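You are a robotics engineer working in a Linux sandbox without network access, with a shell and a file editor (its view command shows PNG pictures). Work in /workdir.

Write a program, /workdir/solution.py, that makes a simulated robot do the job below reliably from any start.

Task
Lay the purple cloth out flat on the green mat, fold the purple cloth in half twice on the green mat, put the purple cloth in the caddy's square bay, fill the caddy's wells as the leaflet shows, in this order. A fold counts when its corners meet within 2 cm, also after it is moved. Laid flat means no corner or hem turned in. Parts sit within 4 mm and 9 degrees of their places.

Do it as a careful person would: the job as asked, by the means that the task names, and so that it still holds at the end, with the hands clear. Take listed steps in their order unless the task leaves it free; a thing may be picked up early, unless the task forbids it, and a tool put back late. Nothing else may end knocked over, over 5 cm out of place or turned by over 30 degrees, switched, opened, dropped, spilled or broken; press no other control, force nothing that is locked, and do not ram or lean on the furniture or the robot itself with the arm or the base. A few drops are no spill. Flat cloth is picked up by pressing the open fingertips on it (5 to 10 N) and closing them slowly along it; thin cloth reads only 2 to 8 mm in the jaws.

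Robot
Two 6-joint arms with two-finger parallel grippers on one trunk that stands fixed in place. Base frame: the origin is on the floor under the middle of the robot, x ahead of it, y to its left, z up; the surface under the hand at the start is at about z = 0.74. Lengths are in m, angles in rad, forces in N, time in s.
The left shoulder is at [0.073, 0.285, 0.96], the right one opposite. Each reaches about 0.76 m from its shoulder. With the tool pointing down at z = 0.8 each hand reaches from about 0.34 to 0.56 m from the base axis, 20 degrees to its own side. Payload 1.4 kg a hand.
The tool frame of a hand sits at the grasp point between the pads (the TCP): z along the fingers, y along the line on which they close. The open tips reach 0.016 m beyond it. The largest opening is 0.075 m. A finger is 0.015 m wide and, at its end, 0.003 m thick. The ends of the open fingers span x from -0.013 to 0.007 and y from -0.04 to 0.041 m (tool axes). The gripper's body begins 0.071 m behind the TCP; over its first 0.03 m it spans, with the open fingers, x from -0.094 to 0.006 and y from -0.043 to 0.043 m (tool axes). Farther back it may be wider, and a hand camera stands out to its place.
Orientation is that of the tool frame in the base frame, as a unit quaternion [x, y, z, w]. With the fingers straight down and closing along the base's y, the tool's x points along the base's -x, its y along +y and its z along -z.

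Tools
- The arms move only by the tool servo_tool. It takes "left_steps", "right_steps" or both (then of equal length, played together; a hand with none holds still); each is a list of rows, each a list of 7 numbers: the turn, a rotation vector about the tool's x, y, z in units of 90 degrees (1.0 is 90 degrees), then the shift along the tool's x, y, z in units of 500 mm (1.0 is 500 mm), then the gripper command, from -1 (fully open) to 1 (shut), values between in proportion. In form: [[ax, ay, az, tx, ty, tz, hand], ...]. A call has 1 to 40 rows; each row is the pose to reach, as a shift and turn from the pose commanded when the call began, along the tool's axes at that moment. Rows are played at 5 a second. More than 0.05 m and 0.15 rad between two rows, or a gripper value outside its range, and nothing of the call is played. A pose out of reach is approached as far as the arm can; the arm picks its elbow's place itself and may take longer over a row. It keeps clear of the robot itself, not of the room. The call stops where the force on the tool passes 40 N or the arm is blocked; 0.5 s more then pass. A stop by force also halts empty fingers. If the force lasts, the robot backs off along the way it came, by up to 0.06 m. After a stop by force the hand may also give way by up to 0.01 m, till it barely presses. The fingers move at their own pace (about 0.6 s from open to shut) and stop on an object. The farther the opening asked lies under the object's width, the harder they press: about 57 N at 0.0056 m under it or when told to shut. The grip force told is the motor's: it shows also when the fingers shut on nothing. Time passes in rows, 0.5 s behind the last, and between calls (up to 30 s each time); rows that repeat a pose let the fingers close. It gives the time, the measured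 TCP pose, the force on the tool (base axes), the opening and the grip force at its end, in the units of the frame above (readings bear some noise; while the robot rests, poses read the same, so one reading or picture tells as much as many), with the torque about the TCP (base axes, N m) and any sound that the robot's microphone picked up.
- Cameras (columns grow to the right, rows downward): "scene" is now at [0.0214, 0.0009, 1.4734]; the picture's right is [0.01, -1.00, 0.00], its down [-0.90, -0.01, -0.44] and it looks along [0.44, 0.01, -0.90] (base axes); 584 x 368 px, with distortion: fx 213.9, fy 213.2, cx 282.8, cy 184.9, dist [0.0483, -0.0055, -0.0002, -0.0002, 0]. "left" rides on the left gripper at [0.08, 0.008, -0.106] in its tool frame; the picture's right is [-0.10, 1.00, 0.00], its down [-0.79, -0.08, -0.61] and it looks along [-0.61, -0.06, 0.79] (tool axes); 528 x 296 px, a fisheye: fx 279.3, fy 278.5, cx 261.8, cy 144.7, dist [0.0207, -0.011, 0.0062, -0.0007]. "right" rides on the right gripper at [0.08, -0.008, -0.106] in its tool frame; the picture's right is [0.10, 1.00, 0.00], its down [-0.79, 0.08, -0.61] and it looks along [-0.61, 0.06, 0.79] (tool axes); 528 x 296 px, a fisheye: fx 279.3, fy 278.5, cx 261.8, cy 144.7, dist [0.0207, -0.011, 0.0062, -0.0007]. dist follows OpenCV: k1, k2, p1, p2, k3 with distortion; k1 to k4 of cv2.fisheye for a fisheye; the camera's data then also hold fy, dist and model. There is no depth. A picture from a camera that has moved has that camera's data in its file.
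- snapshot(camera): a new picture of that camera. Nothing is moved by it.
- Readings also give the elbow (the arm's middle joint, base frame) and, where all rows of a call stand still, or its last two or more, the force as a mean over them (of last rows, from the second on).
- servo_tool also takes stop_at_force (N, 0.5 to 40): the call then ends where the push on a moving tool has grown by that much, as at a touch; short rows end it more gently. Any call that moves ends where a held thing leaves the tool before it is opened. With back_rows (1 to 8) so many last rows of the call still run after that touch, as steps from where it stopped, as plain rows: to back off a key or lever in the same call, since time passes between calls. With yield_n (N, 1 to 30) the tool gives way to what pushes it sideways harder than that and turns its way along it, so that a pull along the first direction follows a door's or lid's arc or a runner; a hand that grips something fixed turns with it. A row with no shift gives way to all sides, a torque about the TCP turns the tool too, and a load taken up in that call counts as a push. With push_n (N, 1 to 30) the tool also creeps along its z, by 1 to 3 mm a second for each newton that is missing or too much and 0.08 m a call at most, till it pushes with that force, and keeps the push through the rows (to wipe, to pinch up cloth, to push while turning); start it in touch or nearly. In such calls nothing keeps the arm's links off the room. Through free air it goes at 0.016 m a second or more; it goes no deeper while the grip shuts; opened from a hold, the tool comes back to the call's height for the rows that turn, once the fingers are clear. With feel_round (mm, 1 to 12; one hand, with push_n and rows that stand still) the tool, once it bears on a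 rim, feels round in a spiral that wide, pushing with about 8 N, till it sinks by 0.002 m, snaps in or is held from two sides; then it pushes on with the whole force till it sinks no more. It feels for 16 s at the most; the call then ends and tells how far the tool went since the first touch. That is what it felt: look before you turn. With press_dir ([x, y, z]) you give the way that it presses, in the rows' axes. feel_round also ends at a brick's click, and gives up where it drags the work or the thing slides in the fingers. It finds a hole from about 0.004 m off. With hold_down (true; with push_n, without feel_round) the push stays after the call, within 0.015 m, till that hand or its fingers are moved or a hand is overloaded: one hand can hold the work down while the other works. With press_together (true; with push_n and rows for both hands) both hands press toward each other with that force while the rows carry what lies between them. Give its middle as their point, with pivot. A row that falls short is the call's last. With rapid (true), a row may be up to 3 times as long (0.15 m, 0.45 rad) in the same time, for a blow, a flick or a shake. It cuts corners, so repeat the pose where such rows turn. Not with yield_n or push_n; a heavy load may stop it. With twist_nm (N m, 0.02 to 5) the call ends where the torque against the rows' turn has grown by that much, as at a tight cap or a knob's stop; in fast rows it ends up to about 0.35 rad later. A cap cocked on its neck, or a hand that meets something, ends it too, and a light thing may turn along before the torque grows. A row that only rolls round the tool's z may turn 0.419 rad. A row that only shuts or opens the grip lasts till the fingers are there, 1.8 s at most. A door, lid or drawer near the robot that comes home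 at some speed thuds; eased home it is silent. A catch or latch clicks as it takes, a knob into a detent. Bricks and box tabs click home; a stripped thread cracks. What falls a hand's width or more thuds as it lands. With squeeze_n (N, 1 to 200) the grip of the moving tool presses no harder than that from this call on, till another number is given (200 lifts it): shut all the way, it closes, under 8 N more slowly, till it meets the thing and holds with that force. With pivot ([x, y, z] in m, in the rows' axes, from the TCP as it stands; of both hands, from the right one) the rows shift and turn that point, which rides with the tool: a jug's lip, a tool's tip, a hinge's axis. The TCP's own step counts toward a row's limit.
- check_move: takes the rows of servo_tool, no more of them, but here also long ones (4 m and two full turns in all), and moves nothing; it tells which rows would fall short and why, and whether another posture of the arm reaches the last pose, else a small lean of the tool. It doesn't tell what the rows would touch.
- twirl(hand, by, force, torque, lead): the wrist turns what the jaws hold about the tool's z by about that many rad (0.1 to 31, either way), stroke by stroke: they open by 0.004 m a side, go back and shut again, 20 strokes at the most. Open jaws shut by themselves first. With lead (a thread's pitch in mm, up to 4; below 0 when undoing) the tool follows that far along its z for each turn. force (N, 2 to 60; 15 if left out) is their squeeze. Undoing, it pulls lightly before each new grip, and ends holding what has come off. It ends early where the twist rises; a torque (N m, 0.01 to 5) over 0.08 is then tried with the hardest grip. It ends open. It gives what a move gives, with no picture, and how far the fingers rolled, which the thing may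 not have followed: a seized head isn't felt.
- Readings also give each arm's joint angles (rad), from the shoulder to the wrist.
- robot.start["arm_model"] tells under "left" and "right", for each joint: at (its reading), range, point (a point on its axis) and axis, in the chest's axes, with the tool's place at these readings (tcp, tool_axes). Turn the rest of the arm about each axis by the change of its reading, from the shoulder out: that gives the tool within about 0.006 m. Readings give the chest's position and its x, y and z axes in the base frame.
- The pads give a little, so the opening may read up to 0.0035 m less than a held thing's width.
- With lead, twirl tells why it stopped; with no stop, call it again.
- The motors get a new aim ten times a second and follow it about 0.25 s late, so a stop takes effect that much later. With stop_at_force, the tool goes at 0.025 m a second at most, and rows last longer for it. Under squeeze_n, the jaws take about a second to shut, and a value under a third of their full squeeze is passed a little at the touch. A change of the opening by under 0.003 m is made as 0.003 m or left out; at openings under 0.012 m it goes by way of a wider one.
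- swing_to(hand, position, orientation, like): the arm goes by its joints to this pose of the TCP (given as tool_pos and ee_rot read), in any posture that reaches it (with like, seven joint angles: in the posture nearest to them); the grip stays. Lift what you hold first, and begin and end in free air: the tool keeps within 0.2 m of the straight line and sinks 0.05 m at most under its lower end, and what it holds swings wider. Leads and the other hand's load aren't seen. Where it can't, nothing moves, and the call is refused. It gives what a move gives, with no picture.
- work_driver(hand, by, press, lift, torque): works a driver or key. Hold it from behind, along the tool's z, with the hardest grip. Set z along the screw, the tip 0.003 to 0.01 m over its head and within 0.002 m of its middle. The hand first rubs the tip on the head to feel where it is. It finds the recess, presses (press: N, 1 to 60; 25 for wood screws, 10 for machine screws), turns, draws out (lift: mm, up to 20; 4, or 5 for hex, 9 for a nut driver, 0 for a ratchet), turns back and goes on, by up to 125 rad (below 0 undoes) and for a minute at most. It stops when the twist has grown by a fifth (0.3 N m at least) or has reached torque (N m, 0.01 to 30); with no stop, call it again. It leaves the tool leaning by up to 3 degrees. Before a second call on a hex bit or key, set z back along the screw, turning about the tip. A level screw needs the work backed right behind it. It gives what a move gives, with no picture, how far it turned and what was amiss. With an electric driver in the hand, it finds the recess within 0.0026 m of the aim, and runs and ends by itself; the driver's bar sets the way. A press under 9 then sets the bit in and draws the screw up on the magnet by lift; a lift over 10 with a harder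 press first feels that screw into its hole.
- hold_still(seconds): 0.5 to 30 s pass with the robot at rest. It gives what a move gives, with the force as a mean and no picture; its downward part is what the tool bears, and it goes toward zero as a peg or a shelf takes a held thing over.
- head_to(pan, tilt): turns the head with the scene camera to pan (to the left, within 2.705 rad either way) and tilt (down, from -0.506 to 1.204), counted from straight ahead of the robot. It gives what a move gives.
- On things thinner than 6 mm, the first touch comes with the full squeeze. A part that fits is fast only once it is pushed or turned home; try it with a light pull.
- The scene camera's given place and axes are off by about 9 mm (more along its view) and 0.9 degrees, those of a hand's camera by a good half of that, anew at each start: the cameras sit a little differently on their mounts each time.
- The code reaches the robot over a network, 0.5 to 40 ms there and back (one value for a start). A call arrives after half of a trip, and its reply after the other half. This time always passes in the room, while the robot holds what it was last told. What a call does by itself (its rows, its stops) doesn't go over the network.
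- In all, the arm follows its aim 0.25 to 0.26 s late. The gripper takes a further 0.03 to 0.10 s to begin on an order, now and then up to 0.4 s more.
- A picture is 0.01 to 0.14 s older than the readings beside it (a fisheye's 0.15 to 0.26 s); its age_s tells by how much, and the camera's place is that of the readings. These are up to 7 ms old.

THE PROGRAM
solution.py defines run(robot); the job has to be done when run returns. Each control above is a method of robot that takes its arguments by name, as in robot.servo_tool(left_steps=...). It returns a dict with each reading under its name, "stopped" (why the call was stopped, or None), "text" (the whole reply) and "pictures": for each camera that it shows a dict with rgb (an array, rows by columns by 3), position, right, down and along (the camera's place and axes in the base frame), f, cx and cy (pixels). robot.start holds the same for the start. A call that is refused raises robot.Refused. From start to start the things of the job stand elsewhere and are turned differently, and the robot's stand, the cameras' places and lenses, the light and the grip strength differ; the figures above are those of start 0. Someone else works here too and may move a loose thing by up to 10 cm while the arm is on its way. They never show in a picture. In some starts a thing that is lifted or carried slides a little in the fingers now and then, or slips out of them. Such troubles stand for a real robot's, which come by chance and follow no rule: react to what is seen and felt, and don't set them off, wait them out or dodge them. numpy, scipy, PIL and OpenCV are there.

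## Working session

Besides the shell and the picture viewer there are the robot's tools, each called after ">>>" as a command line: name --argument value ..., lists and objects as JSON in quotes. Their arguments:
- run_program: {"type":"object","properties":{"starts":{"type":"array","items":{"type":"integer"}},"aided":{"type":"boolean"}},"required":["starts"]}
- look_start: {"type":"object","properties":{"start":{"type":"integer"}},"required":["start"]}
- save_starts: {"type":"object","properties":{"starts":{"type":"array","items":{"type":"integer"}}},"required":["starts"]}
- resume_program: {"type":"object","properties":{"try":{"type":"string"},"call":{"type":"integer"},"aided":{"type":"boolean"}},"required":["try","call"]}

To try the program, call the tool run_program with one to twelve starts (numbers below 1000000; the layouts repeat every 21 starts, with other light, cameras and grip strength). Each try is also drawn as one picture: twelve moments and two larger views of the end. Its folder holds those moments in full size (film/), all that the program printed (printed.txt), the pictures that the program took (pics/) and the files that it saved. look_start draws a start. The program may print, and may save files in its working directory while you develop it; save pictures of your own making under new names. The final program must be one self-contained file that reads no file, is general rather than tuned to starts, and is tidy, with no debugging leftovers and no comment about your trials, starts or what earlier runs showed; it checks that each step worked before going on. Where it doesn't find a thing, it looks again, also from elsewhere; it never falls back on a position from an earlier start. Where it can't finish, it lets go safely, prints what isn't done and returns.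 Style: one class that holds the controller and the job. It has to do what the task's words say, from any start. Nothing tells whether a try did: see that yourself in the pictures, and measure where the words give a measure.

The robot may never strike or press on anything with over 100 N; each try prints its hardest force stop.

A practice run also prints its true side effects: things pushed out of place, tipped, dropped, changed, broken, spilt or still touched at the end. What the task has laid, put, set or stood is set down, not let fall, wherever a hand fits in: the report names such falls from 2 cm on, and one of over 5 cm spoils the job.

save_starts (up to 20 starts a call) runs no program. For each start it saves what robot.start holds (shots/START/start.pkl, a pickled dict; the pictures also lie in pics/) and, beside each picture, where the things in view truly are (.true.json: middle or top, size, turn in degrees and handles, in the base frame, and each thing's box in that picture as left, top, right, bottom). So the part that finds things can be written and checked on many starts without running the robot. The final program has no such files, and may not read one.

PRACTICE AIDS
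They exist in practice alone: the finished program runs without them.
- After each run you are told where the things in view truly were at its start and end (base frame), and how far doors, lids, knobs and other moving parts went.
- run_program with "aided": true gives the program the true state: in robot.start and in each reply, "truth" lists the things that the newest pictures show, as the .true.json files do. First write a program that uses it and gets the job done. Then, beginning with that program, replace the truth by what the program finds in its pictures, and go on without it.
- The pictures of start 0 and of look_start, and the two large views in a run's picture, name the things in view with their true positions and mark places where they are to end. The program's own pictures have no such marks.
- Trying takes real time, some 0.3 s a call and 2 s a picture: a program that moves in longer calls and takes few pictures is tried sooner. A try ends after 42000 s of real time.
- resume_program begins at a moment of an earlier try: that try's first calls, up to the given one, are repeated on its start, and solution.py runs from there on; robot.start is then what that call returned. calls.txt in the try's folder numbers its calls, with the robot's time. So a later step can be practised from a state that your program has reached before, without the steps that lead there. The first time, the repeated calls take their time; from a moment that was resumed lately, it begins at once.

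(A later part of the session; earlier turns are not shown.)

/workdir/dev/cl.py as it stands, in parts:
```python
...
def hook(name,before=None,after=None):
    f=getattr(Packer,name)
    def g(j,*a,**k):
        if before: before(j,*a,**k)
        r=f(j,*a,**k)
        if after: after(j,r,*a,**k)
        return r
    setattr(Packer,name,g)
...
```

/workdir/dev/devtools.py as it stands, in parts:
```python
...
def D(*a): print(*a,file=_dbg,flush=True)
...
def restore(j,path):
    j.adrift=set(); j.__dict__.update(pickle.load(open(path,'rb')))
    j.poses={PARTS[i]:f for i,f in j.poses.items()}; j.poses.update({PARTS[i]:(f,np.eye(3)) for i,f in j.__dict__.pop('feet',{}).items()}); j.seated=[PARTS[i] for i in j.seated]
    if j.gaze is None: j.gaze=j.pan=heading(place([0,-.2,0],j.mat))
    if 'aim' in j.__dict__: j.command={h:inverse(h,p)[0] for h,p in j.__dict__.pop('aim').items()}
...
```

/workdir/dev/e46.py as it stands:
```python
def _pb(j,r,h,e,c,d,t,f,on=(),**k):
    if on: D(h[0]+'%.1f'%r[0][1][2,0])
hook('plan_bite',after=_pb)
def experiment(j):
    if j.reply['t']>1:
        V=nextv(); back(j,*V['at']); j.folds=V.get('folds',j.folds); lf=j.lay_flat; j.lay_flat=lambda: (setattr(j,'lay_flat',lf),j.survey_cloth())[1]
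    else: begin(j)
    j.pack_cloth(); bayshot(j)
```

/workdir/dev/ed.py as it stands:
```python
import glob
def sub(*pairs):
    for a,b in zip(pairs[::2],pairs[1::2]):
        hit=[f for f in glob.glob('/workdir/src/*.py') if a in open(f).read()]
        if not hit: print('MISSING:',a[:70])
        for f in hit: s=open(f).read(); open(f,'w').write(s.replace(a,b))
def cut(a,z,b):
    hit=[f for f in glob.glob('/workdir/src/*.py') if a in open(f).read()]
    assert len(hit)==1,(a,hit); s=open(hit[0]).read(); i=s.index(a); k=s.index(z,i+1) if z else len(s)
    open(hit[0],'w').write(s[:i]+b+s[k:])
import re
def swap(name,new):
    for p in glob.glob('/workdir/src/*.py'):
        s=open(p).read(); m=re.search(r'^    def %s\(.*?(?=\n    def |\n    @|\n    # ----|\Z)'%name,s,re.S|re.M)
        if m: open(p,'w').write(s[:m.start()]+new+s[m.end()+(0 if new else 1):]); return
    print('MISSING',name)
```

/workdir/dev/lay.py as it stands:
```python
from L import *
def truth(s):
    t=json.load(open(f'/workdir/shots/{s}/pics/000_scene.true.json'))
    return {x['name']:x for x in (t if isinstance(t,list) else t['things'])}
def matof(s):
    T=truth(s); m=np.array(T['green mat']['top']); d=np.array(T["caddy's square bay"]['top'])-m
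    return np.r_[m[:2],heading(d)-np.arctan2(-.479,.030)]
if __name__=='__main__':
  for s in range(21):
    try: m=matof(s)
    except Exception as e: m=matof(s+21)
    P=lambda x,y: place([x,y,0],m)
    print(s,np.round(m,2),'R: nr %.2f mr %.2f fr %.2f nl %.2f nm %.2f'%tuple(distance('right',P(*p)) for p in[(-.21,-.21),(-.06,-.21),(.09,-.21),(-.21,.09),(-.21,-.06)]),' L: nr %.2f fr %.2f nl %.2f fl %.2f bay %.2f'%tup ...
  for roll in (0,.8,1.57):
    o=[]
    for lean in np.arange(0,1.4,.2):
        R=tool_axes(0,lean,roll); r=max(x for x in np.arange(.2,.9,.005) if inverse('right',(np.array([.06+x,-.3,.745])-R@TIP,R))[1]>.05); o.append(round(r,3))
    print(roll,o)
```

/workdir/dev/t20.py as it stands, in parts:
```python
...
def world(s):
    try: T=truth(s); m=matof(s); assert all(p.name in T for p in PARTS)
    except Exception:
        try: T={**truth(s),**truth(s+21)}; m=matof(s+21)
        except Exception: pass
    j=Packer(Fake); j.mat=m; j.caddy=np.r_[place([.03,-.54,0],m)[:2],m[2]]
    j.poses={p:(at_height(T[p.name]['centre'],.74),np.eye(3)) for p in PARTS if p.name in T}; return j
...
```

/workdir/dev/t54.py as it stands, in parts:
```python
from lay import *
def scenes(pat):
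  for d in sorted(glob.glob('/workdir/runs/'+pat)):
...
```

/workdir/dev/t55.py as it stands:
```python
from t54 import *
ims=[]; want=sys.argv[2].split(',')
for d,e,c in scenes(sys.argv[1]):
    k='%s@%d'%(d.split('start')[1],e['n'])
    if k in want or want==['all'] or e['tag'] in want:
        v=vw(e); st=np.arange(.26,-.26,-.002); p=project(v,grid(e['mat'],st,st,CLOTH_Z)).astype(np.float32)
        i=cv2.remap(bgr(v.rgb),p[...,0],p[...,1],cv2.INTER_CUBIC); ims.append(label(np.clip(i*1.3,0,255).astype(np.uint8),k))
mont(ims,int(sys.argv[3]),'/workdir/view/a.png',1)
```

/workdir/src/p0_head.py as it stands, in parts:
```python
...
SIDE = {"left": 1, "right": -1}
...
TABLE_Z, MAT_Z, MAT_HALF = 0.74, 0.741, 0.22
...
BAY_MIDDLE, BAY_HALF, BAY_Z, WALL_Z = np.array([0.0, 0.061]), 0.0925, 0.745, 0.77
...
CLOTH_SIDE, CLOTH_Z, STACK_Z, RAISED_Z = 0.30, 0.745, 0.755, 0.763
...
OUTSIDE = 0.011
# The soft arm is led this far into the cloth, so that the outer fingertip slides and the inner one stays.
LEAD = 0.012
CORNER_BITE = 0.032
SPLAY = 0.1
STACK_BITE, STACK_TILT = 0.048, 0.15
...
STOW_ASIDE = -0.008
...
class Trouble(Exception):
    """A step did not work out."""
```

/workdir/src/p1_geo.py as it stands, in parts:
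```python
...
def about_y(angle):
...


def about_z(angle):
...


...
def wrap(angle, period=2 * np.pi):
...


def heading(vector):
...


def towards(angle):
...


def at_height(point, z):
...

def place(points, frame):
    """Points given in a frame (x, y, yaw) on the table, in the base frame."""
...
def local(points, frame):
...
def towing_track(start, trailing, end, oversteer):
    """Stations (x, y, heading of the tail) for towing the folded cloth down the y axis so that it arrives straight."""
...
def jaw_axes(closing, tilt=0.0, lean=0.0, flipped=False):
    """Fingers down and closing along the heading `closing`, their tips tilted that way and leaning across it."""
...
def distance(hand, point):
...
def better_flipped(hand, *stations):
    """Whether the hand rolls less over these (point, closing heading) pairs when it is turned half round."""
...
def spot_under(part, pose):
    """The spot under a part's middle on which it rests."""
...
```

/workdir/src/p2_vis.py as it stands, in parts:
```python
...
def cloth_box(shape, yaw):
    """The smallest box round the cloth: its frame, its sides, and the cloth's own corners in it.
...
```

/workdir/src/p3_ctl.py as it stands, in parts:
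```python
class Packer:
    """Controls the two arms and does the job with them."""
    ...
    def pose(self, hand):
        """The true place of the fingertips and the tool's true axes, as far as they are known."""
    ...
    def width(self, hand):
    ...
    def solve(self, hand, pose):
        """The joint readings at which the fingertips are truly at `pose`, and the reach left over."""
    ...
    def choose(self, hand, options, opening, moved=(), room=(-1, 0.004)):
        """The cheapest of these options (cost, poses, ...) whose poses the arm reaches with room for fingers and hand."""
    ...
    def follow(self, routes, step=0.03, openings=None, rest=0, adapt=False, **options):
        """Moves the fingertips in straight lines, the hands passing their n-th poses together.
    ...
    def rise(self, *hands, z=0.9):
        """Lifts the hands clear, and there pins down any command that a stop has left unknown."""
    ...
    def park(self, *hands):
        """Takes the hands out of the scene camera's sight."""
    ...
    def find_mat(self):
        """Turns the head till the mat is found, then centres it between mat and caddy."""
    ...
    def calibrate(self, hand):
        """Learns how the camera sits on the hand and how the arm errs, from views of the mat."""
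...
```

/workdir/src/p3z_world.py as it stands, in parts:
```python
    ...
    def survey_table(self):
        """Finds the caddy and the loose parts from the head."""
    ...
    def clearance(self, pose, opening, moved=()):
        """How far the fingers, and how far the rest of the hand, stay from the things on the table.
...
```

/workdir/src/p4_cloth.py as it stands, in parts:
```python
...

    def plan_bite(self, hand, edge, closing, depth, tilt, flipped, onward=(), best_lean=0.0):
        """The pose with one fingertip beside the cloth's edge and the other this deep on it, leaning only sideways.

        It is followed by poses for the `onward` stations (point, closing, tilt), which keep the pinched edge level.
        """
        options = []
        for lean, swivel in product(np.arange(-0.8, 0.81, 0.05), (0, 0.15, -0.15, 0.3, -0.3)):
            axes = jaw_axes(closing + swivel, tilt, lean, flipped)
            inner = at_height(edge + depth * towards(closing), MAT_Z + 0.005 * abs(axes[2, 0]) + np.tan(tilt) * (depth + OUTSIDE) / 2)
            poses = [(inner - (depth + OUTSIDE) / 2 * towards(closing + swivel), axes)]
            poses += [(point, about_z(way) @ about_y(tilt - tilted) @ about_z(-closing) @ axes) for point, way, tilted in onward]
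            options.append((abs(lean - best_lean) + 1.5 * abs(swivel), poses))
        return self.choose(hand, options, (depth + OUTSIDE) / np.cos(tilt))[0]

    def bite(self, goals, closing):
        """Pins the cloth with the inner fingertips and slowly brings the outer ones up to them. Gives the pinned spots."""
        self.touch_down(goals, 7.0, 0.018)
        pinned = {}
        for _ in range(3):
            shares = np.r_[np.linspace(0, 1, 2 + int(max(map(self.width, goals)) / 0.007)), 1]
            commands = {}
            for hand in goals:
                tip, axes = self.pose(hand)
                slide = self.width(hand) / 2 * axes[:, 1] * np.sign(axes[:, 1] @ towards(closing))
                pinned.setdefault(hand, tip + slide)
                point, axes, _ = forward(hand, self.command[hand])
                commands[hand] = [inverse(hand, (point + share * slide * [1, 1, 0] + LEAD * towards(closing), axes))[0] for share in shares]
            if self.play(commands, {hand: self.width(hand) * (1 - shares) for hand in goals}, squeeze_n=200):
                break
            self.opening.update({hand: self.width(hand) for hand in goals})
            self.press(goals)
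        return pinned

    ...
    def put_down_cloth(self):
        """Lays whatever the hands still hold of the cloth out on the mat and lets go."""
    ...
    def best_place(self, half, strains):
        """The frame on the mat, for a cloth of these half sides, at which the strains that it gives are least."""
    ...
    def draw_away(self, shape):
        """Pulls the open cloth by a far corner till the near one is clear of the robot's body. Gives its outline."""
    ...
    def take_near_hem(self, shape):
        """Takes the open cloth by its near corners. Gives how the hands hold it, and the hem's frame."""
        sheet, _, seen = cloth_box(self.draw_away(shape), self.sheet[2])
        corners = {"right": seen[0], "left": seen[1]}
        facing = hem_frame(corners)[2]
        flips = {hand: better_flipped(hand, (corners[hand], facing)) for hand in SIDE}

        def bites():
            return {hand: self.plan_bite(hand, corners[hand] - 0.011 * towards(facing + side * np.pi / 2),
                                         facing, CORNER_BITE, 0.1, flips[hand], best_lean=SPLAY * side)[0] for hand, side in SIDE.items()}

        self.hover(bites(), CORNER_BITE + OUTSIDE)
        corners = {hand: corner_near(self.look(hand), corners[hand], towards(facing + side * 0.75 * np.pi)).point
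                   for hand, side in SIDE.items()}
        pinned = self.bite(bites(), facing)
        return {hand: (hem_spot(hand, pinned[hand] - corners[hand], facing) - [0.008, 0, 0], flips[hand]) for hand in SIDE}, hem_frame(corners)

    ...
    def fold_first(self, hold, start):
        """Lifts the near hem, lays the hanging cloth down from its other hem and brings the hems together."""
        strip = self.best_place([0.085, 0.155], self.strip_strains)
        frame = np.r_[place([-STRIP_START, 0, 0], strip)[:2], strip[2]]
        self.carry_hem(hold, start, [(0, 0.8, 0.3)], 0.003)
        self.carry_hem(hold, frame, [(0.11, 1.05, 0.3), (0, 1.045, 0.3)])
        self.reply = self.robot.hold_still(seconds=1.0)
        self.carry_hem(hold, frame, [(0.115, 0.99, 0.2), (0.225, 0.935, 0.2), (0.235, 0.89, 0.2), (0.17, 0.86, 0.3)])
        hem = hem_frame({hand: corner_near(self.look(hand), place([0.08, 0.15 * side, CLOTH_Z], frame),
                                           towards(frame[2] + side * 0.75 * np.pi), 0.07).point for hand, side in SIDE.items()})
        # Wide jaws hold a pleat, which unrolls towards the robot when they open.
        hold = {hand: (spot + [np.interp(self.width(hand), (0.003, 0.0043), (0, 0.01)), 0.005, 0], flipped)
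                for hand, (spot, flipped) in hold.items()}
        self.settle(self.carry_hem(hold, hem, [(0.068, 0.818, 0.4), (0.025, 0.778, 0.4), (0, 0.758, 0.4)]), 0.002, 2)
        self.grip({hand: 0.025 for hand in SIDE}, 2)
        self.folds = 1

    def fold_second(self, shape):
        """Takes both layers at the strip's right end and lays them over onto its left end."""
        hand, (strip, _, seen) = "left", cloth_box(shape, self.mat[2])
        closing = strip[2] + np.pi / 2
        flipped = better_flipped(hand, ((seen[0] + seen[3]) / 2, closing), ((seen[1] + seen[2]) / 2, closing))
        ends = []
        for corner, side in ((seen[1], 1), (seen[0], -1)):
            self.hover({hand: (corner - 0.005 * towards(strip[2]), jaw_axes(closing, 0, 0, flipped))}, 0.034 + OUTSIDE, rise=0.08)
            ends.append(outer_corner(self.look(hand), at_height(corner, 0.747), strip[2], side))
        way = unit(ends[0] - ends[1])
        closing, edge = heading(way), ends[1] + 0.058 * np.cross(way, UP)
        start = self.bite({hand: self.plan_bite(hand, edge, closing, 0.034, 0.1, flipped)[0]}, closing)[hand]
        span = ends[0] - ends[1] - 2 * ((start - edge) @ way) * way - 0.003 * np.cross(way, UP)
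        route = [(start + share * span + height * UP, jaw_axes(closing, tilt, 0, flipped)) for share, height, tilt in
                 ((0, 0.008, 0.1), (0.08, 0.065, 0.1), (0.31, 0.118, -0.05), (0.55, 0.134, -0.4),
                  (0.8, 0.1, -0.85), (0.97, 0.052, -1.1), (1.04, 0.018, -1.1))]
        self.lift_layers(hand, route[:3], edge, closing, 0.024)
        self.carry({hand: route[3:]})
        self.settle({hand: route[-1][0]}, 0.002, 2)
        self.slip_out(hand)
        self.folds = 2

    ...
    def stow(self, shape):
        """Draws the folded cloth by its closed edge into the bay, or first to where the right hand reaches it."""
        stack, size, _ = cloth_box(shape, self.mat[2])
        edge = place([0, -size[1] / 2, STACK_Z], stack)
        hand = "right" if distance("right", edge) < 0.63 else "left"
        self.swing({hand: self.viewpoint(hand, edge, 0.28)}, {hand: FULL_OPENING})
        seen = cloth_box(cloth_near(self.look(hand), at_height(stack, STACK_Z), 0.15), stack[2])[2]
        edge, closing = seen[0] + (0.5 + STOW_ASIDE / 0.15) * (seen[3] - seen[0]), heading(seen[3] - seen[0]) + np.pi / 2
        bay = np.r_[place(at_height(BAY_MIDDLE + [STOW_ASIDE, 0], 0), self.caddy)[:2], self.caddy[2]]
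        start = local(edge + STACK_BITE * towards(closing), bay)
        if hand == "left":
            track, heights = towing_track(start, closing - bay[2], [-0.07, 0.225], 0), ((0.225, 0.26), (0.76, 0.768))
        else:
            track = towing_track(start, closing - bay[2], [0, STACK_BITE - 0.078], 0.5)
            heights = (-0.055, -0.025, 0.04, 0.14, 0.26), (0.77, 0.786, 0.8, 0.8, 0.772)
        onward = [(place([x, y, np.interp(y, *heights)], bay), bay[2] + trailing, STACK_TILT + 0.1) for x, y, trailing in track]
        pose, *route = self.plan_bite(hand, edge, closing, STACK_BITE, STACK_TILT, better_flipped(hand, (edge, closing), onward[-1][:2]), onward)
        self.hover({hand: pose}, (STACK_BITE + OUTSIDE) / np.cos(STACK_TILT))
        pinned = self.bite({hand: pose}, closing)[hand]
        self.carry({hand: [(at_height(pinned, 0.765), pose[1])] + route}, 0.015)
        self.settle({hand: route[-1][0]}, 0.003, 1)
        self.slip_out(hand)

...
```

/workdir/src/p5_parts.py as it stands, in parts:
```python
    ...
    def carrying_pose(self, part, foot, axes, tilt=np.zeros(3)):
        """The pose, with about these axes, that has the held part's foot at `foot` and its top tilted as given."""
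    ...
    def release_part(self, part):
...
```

```bash
cd /workdir && cat > src/p6_job.py <<'E'

    # ---- The job -----------------------------------------------------------------------
    def get_bearings(self):
        self.park()
        self.find_mat()
        for hand in SIDE:
            self.calibrate(hand)
            self.park(hand)
        self.survey_table()
        self.sheet = self.best_place([CLOTH_SIDE / 2] * 2, self.sheet_strains)

    def let_go(self):
        """Sets down whatever the hands still hold, and takes them out of the way."""
        for part in list(self.held):
            tip, axes = self.carrying_pose(part, spot_under(part, self.poses[part]), self.pose("right")[1])
            self.rise("right")
            self.follow({"right": [(at_height(tip, 0.9), axes), (tip, axes)]}, 0.015, adapt=True)
            self.release_part(part)
        self.put_down_cloth()

    def work(self):
        """Does the steps in their order, and says which of them are not done."""
        steps = [(self.get_bearings, "finding the things"), (self.pack_cloth, "folding and stowing the cloth"),
                 (self.fill_wells, "filling the wells")]
        try:
            while steps:
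                steps[0][0]()
                del steps[0]
        except (Trouble, self.robot.Refused) as trouble:
            print(f"Not done: {', '.join(name for _, name in steps)} ({trouble}).")
        with suppress(Trouble, self.robot.Refused):
            self.let_go()
E
cat > src/tail.py <<'E'


def run(robot):
    Packer(robot).work()
E
cd dev && python3 - <<'E'
from ed import *
sub('def bite(self, goals, closing):\n        """Pins the cloth with the inner fingertips and slowly brings the outer ones up to them. Gives the pinned spots."""',
    'def bite(self, goals, closing, lead=0.012):\n        """Pins the cloth with the inner fingertips and slowly brings the outer ones up to them. Gives the pinned spots.\n\n        The soft arms are led into the cloth by `lead`, so that the outer fingertips slide and the inner ones stay.\n        """',
    'LEAD * towards(closing)','lead * towards(closing)',
    '# The soft arm is led this far into the cloth, so that the outer fingertip slides and the inner one stays.\nLEAD = 0.012\n','',
    'CORNER_BITE = 0.032\n','CORNER_BITE, STRIP_BITE = 0.032, 0.029\n',
    '0.034 + OUTSIDE, rise=0.08','STRIP_BITE + OUTSIDE, rise=0.08',
    'closing, 0.034, 0.1, flipped)[0]}, closing)[hand]','closing, STRIP_BITE, 0.1, flipped)[0]}, closing, 0.021)[hand]',
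    '(0, 0.01)), 0.005, 0]','(0, 0.01)), 0.009, 0]',
    'span = ends[0] - ends[1] - 2 * ((start - edge) @ way) * way','span = ends[0] - ends[1] + (0.008 - 2 * (start - edge) @ way) * way',
    'sheet, _, seen = cloth_box(self.draw_away(shape), self.sheet[2])','seen = cloth_box(self.draw_away(shape), self.sheet[2])[2]')
E
cat >> e46.py <<'E'
hook('bite',after=lambda j,r,g,*a,**k: D('w'+'/'.join('%.1f'%(1e3*j.width(h)) for h in g)))
E
cd .. && ./mk.sh dev/cl.py dev/pa.py dev/ca.py dev/e46.py; grep -n "def towing_track" -A22 src/p*.py; cat dev/t52.py
```

```text
src/p1_geo.py:66:def towing_track(start, trailing, end, oversteer):
src/p1_geo.py-67-    """Stations (x, y, heading of the tail) for towing the folded cloth down the y axis so that it arrives straight."""
src/p1_geo.py-68-    head, track = at_height(start, 0), []
src/p1_geo.py-69-    tail = head + TOWED_LENGTH * towards(trailing)
src/p1_geo.py-70-    for y in np.linspace(start[1], end[1], 16)[1:]:
src/p1_geo.py-71-        most = 0.8 * abs(head[1] - y)
src/p1_geo.py-72-        head = np.array([np.clip(end[0] - oversteer * (tail[0] - end[0]), head[0] - most, head[0] + most), y, 0])
src/p1_geo.py-73-        tail = head + TOWED_LENGTH * unit(tail - head)
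src/p1_geo.py-74-        track.append((head[0], y, heading(tail - head)))
src/p1_geo.py-75-    return track
src/p1_geo.py-76-
src/p1_geo.py-77-
src/p1_geo.py-78-def tool_axes(facing, lean=0.0, roll=0.0):
src/p1_geo.py-79-    """Fingers down, rolled about the vertical, then leaning their tips towards `facing`."""
src/p1_geo.py-80-    return about_z(facing) @ about_y(-lean) @ about_z(roll) @ DOWN
src/p1_geo.py-81-
src/p1_geo.py-82-
src/p1_geo.py-83-def jaw_axes(closing, tilt=0.0, lean=0.0, flipped=False):
src/p1_geo.py-84-    """Fingers down and closing along the heading `closing`, their tips tilted that way and leaning across it."""
src/p1_geo.py-85-    return about_z(closing - np.pi / 2) @ about_x(tilt) @ about_y(-lean) @ about_z(np.pi * flipped) @ DOWN
src/p1_geo.py-86-
src/p1_geo.py-87-
src/p1_geo.py-88-def holding_pose(foot, height, facing, lean):
from t20 import *
for s in range(21):
    j=world(s); st=j.best_place([.085,.15],j.strip_strains); edge=place([-.008,0,.755],st); closing=st[2]+np.pi/2; o=[]
    bay=np.r_[place(at_height(BAY_MIDDLE+[-.014,0],0),j.caddy)[:2],j.caddy[2]]
    for _ in range(2):
        hand='right' if distance('right',edge)<.63 else 'left'; start=local(edge+.034*towards(closing),bay)
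        tr=towing_track(start,closing-bay[2],*(([-.07,.225],0) if hand=='left' else ([0,-.048],.5)))
        on=[(place([x,y,.765 if hand=='left' else np.interp(y,(-0.048,-0.025,0.04,0.14,0.26),(0.77,0.786,0.8,0.8,0.772))],bay),bay[2]+t,.3) for x,y,t in tr]
        try: P=j.plan_bite(hand,edge,closing,.034,.2,better_flipped(hand,(edge,closing),on[-1][:2]),on); R=P[0][1]; o.append('%s d%.2f l%.2f s%.2f'%(hand[0],distance(hand,edge),R[2,0],wrap(heading(R[:,1])-closing,np.pi)))
        except Trouble: o.append(hand[0]+' FAIL d%.2f'%distance(hand,edge))
        if hand=='right': break
        closing=on[-1][1]; edge=on[-1][0]-.034*towards(closing)
    print(s,*o,end=' | ')
```

```bash
cd /workdir/dev && cat t20.py | head -30; grep -n "def restore" -A8 devtools.py; grep -n "def state" -A6 devtools.py; cat ../runs/119_start61/dbg.txt | tr '\n' ';' | cut -c1-600; python3 t55.py '119_start61' all 5
```

```text
from lay import *
class Fake: start={h+k:v for h in SIDE for k,v in (('_tool_pos',[.3,.3*SIDE[h],1.]),('_ee_rot',[0,1,0,0]))}
def world(s):
    try: T=truth(s); m=matof(s); assert all(p.name in T for p in PARTS)
    except Exception:
        try: T={**truth(s),**truth(s+21)}; m=matof(s+21)
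        except Exception: pass
    j=Packer(Fake); j.mat=m; j.caddy=np.r_[place([.03,-.54,0],m)[:2],m[2]]
    j.poses={p:(at_height(T[p.name]['centre'],.74),np.eye(3)) for p in PARTS if p.name in T}; return j
if __name__=='__main__':
  for s in range(21):
    j=world(s); o=[]
    loose=dict(j.feet)
    for p in PARTS:
        w=j.well(p); j.feet[p]=w; best=None
        for lean in np.arange(0,1.4,.05):
            for h in ('right','left'):
              for sw in (0,.2,-.2,.4,-.4,.6,-.6,.9,-.9):
                for z in ([.028] if p.height<.05 else [.03,.5*p.height,.83*p.height]):
                    R=tool_axes(bearing(h,w)+sw,lean); P=(w+z*UP+.008*R[:,2]*[1,1,0],R)
                    if best is None and inverse(h,(P[0]-R@TIP,R))[1]>.08 and min(j.clearance(P,2*p.radius+.008,p))>.003: best='%s%.2f/%+.1f/%d'%(h[0],lean,sw,z*1e3)
        o.append('%.2f:%s'%(distance('right',w),best))
    print(s,'y%d'%np.degrees(j.mat[2]),*o,'L%.2f'%distance('left',j.well(PARTS[2])))
22:def restore(j,path):
23-    j.adrift=set(); j.__dict__.update(pickle.load(open(path,'rb')))
24-    j.poses={PARTS[i]:f for i,f in j.poses.items()}; j.poses.update({PARTS[i]:(f,np.eye(3)) for i,f in j.__dict__.pop('feet',{}).items()}); j.seated=[PARTS[i] for i in j.seated]
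25-    if j.gaze is None: j.gaze=j.pan=heading(place([0,-.2,0],j.mat))
26-    if 'aim' in j.__dict__: j.command={h:inverse(h,p)[0] for h,p in j.__dict__.pop('aim').items()}
27-def keep(j,view,tag=''):
28-    [e for e in j.robot.pics if e['pic']['rgb'] is view.rgb][0].update(pose=view.pose,tag=tag,hidden=view.hidden>0,tool=getattr(view,'tool',None),mat=j.mat,caddy=j.caddy); return view
29-def true_mat(j):
30-    T=j.robot.truth; m=np.array(T['green mat']['top']); d=np.array(T["caddy's square bay"]['top'])-m
19:def state(j): return {k:({PARTS.index(p):f for p,f in v.items()} if k=='poses' else [PARTS.index(p) for p in v] if k=='seated' else v) for k,v in j.__dict__.items() if k not in('robot','reply','held','ruled_out','last_view','lay_flat')}
20-def mark(j,tag):
21-    pickle.dump(state(j),open(f'state_{tag}.pkl','wb')); D('MARK',tag,j.robot.n,'t',round(j.reply['t']))
22-def restore(j,path):
23-    j.adrift=set(); j.__dict__.update(pickle.load(open(path,'rb')))
24-    j.poses={PARTS[i]:f for i,f in j.poses.items()}; j.poses.update({PARTS[i]:(f,np.eye(3)) for i,f in j.__dict__.pop('feet',{}).items()}); j.seated=[PARTS[i] for i in j.seated]
25-    if j.gaze is None: j.gaze=j.pan=heading(place([0,-.2,0],j.mat))
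cad(-2 2 4);@76 open 0.99 s292;@92 open 0.95 s272 NOTFLAT;@124 A-10/9 B-2/4;@150 A-13/-1 B-3/5 D2/-3 M15;l-0.1;@168 A-15/-8 B-4/3 D1/-14 M18;the right hand has no pose with enough room;@176 A-15/-8 B-4/3 D1/-14 M18;the right hand has no pose with enough room;@184 A-15/-8 B-4/3 D1/-14 M18;the right hand has no pose with enough room;@192 A-15/-8 B-4/3 D1/-14 M18;the right hand has no pose with enough room;@200 A-15/-8 B-4/3 D1/-14 M18;the right hand has no pose with enough room;@208 A-15/-8 B-4/3 D1/-14 M18;the right hand has no pose with enough room;@216 A-15/-8 B-4/3 D1/-14 M18;the right hand 
```

View /workdir/view/a.png

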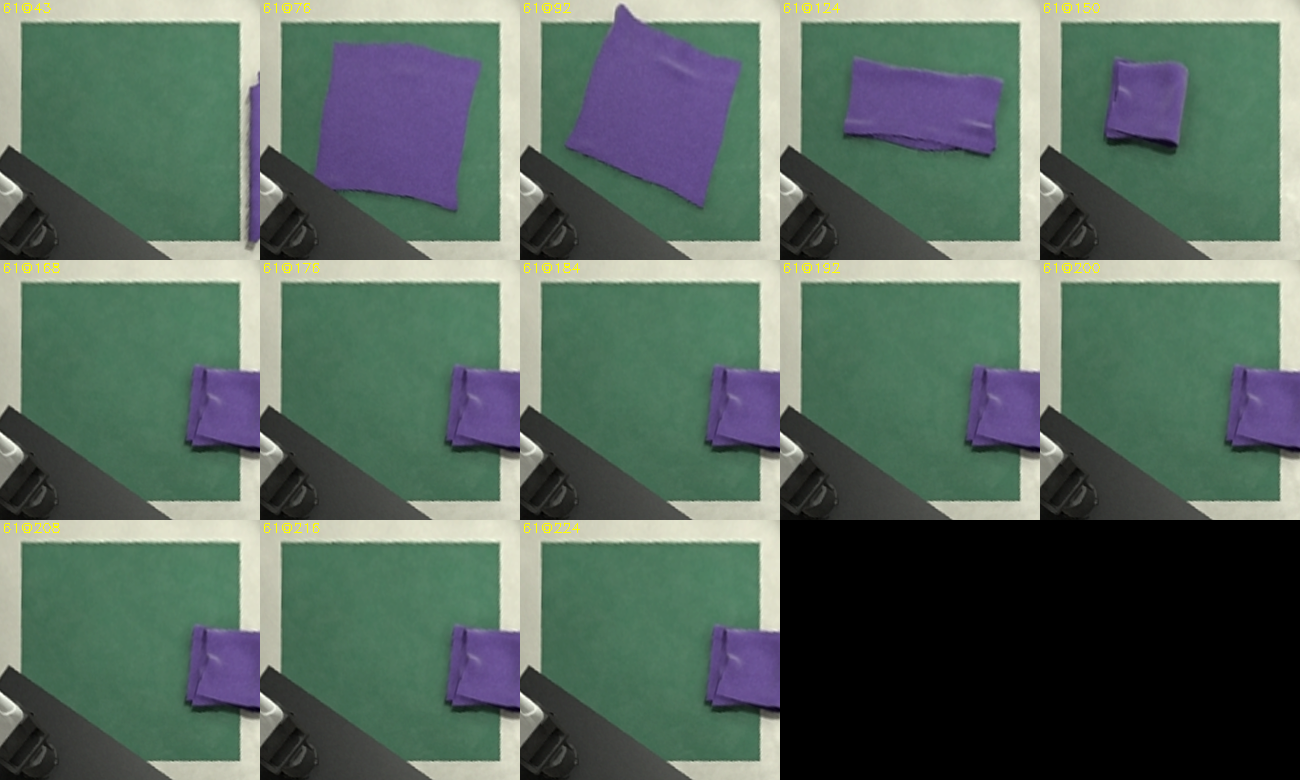

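```bash
cd /workdir/dev && cat > t59.py <<'E'
from t20 import *
import pickle
def plan(j,edge,closing,hand,show=False):
    bay=np.r_[place(at_height(BAY_MIDDLE+[STOW_ASIDE,0],0),j.caddy)[:2],j.caddy[2]]
    start=local(edge+STACK_BITE*towards(closing),bay)
    if hand=='left': track,heights=towing_track(start,closing-bay[2],[-0.07,0.225],0),((0.225,0.26),(0.76,0.768))
    else: track=towing_track(start,closing-bay[2],[0,STACK_BITE-0.078],0.5); heights=(-0.055,-0.025,0.04,0.14,0.26),(0.77,0.786,0.8,0.8,0.772)
    on=[(place([x,y,np.interp(y,*heights)],bay),bay[2]+t,STACK_TILT+.1) for x,y,t in track]
    fl=better_flipped(hand,(edge,closing),on[-1][:2])
    if show:
        def ch(h,options,opening,*a,**k):
            for c,P in sorted(options,key=lambda o:o[0]):
                R=P[0][1]
                if abs(wrap(heading(R[:,1])-closing,np.pi))<.1 and round(np.arcsin(R[2,0])*20)%3==0:
                    C=np.array([j.clearance(p,opening)[1] for p in P]); m=np.array([j.solve(h,p)[1] for p in P]); print('lean %.2f margin %.2f@%d clear %.0f@%d'%(R[2,0],m.min(),m.argmin(),1e3*C.min(),C.argmin()))
            raise Trouble()
        j.choose=ch; print('flip',fl,'d',distance(hand,edge),distance(hand,on[-1][0]))
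    return j.plan_bite(hand,edge,closing,STACK_BITE,STACK_TILT,fl,on),on
if __name__=='__main__':
  if len(sys.argv)>1:
    j=Packer(Fake); restore(j,'/workdir/runs/119_start61/state_168.pkl')
    try: plan(j,place([-.04,-.285,.755],j.mat),j.mat[2]+np.pi/2-.05,'right',True)
    except Trouble: pass
  else:
   for s in range(21):
    j=world(s); st=j.best_place([.085,.155],j.strip_strains); edge=place([-.008,0,.755],st); closing=st[2]+np.pi/2; o=[]
    for _ in range(2):
        hand='right' if distance('right',edge)<.63 else 'left'
        try: P,on=plan(j,edge,closing,hand); R=P[0][1]; o.append('%s d%.2f l%.2f s%.2f'%(hand[0],distance(hand,edge),R[2,0],wrap(heading(R[:,1])-closing,np.pi)))
        except Trouble: o.append(hand[0]+' FAIL d%.2f'%distance(hand,edge)); break
        if hand=='right': o.append('e%.2f'%distance(hand,on[-1][0])); break
        closing=on[-1][1]; edge=on[-1][0]-STACK_BITE*towards(closing)
    print(s,*o,end=' | ')
E
python3 t59.py 1; python3 t59.py
```

```text
flip False d 0.5651020943342396 0.6454652584361247
lean -0.00 margin -1.73@15 clear 63@5
lean 0.15 margin -2.07@15 clear 49@5
lean -0.15 margin -1.37@15 clear 55@15
lean 0.29 margin -2.38@15 clear 35@5
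lean -0.29 margin -1.01@5 clear 35@15
lean 0.43 margin -2.67@15 clear 9@5
lean -0.43 margin -0.65@5 clear 19@15
lean 0.56 margin -2.93@15 clear -19@5
lean -0.56 margin -0.29@5 clear 13@4
lean 0.67 margin -3.17@15 clear -43@5
lean -0.67 margin 0.06@5 clear -8@4
0 r d0.59 l-0.47 s0.00 e0.46 | 1 r d0.52 l-0.29 s0.00 e0.48 | 2 l d0.40 l-0.29 s0.00 r d0.54 l-0.43 s0.00 e0.53 | 3 l d0.46 l-0.39 s0.00 r d0.58 l-0.52 s0.00 e0.55 | 4 l d0.44 l-0.10 s0.00 r d0.56 l-0.34 s0.00 e0.47 | 5 l d0.34 l-0.29 s0.00 r d0.55 l-0.52 s-0.15 e0.57 | 6 r d0.53 l-0.20 s0.00 e0.43 | 7 l d0.32 l-0.00 s0.00 r d0.55 l-0.52 s0.00 e0.56 | 8 l d0.34 l-0.00 s0.00 r d0.54 l-0.29 s0.00 e0.47 | 9 l d0.33 l-0.00 s0.00 r d0.53 l-0.60 s0.00 e0.61 | 10 l d0.39 l-0.10 s0.00 r d0.56 l-0.43 s0.00 e0.51 | 11 r d0.56 l-0.60 s0.00 e0.58 | 12 r d0.53 l-0.24 s0.00 e0.46 | 13 r d0.52 l-0.39 s0.00 e0.55 | 14 l d0.40 l-0.24 s0.00 r d0.57 l-0.52 s0.00 e0.55 | 15 l d0.45 l-0.24 s0.00 r d0.58 l-0.47 s0.00 e0.52 | 16 r d0.56 l-0.47 s0.00 e0.54 | 17 l d0.42 l-0.05 s0.00 r d0.58 l-0.43 s0.00 e0.51 | 18 r d0.55 l-0.29 s0.00 e0.45 | 19 l d0.33 l-0.05 s0.00 r d0.55 l-0.64 s-0.30 e0.64 | 20 r d0.55 l-0.52 s0.00 e0.58 | 
```

```bash
cd /workdir/dev && cat > t60.py <<'E'
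from t20 import *
import pickle
j=Packer(Fake); restore(j,'/workdir/runs/119_start61/state_168.pkl'); h='right'
bay=np.r_[place(at_height(BAY_MIDDLE+[STOW_ASIDE,0],0),j.caddy)[:2],j.caddy[2]]
for p,q in j.poses.items(): print(p.name[:6],np.round(1e3*local(q[0],bay))[:2],end=' ')
print()
for x,y,z in ((-.065,.24,.765),(-.03,.19,.788),(-.01,.16,.795),(0.02,.14,.8),(-.008,.14,.8),(-.008,.04,.8),(-.008,-.03,.785),(0,-.03,.785)):
    o=[]
    for lean in (-.5,-.6,-.7,-.8,-.9):
        P=place([x,y,z],bay),jaw_axes(bay[2]+np.pi/2,.25,lean,False); o.append('%.2f/%.0f'%(j.solve(h,P)[1],1e3*j.clearance(P,.06)[1]))
    print(x,y,*o)
E
python3 t60.py
```

```text
wax ti [-143.  -39.] chrome [-236. -207.] visor  [-152. -107.] spoke  [-151.   73.] saddle [-223.  -27.] touch- [-223.   61.] alloy  [-228.  -91.] 
-0.065 0.24 -1.84/43 -2.04/31 -2.23/19 -2.40/7 -2.56/-6
-0.03 0.19 -2.17/54 -2.37/35 -2.54/16 -2.71/-2 -2.85/-19
-0.01 0.16 -2.38/39 -2.57/18 -2.74/-2 -2.90/-20 -3.04/-36
0.02 0.14 -2.69/11 -2.87/-10 -3.04/-30 -3.20/-48 -3.34/-64
-0.008 0.14 -2.41/39 -2.59/18 -2.77/-2 -2.92/-20 -3.06/-36
-0.008 0.04 -2.52/39 -2.70/18 -2.86/-2 -3.01/-20 -3.14/-36
-0.008 -0.03 -2.67/34 -2.85/12 -3.01/-7 -3.15/-26 -3.28/-42
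0 -0.03 -2.75/26 -2.92/4 -3.08/-15 -3.23/-34 -3.36/-50
```

```bash
cd /workdir/dev && sed -i 's/(-.5,-.6,-.7,-.8,-.9)/(.5,.6,.7,.8,.9)/' t60.py && python3 t60.py | tail -8
```

```text
-0.065 0.24 0.60/66 0.85/53 1.08/39 1.22/25 1.12/11
-0.03 0.19 0.26/62 0.51/63 0.75/62 0.97/48 1.18/34
-0.01 0.16 0.04/38 0.29/34 0.54/34 0.77/35 0.98/37
0.02 0.14 -0.28/38 -0.02/26 0.22/15 0.45/14 0.67/17
-0.008 0.14 -0.00/30 0.25/21 0.50/15 0.73/17 0.95/18
-0.008 0.04 -0.18/41 0.07/29 0.31/17 0.55/9 0.77/5
-0.008 -0.03 -0.39/21 -0.15/21 0.10/19 0.33/5 0.54/-7
0 -0.03 -0.47/21 -0.22/20 0.02/19 0.25/5 0.47/-9
```

```bash
cd /workdir/dev && python3 - <<'E'
from ed import *
swap('plan_bite','''    def plan_bite(self, hand, edge, closing, depth, tilt, flipped, onward=(), best_lean=0.0):
        """The pose with one fingertip beside the cloth's edge and the other this deep on it, leaning only sideways.

        It is followed by poses for the `onward` stations (point, closing, tilt), which keep the pinched edge as level as they can.
        """
        options = []
        for lean, swivel, more in product(np.arange(-0.8, 0.81, 0.05), (0, 0.15, -0.15, 0.3, -0.3), (0, 0.2, 0.4) if onward else (0,)):
            axes = jaw_axes(closing + swivel, tilt, lean, flipped)
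            inner = at_height(edge + depth * towards(closing), MAT_Z + 0.005 * abs(axes[2, 0]) + np.tan(tilt) * (depth + OUTSIDE) / 2)
            poses = [(inner - (depth + OUTSIDE) / 2 * towards(closing + swivel), axes)]
            poses += [(point, about_z(way) @ about_y(tilt - tilted) @ jaw_axes(swivel, tilt, lean * (1 + share), flipped))
                      for (point, way, tilted), share in zip(onward, np.linspace(0, more, len(onward)))]
            options.append((abs(lean - best_lean) + 1.5 * (abs(swivel) + more), poses))
        return self.choose(hand, options, (depth + OUTSIDE) / np.cos(tilt))[0]
''')
sub('[0, STACK_BITE - 0.078], 0.5)','[0, STACK_BITE - 0.078], 0.5 * (distance(hand, bay) < 0.6))')
E
sed -i 's/\[0,STACK_BITE-0.078\],0.5)/[0,STACK_BITE-0.078],0.5*(distance(hand,bay)<.6))/' t59.py; cd ..; ./mk.sh dev/cl.py dev/pa.py dev/ca.py dev/e46.py; cd dev; head -5 lay.py; grep -n "def distance" -A3 ../src/p1_geo.py; python3 - <<'E'
from t59 import *
j=Packer(Fake); restore(j,'/workdir/runs/119_start61/state_168.pkl')
P,on=plan(j,place([-.04,-.285,.755],j.mat),j.mat[2]+np.pi/2-.05,'right'); print([round(p[1][2,0],2) for p in P],[round(1e3*j.clearance(p,.06)[1]) for p in P])
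E
python3 t59.py | tr '|' '\n' | grep "^ \(9\|11\|19\|5\) "
```

```text
from L import *
def truth(s):
    t=json.load(open(f'/workdir/shots/{s}/pics/000_scene.true.json'))
    return {x['name']:x for x in (t if isinstance(t,list) else t['things'])}
def matof(s):
119:def distance(hand, point):
120-    return np.linalg.norm(np.asarray(point)[:2] - arm_base(hand)[:2])
121-
122-
[np.float64(-0.56), np.float64(-0.52), np.float64(-0.53), np.float64(-0.54), np.float64(-0.54), np.float64(-0.55), np.float64(-0.56), np.float64(-0.56), np.float64(-0.57), np.float64(-0.58), np.float64(-0.58), np.float64(-0.59), np.float64(-0.6), np.float64(-0.6), np.float64(-0.61), np.float64(-0.62)] [39, 73, 76, 62, 35, 28, 20, 12, 9, 8, 9, 10, 10, 18, 26, 19]
 5 l d0.34 l-0.29 s0.00 r d0.55 l-0.52 s-0.15 e0.57 
 9 l d0.33 l-0.00 s0.00 r d0.53 l-0.56 s0.00 e0.61 
 11 r d0.56 l-0.60 s0.00 e0.58 
 19 l d0.33 l-0.05 s0.00 r d0.55 l-0.60 s-0.15 e0.64 
```

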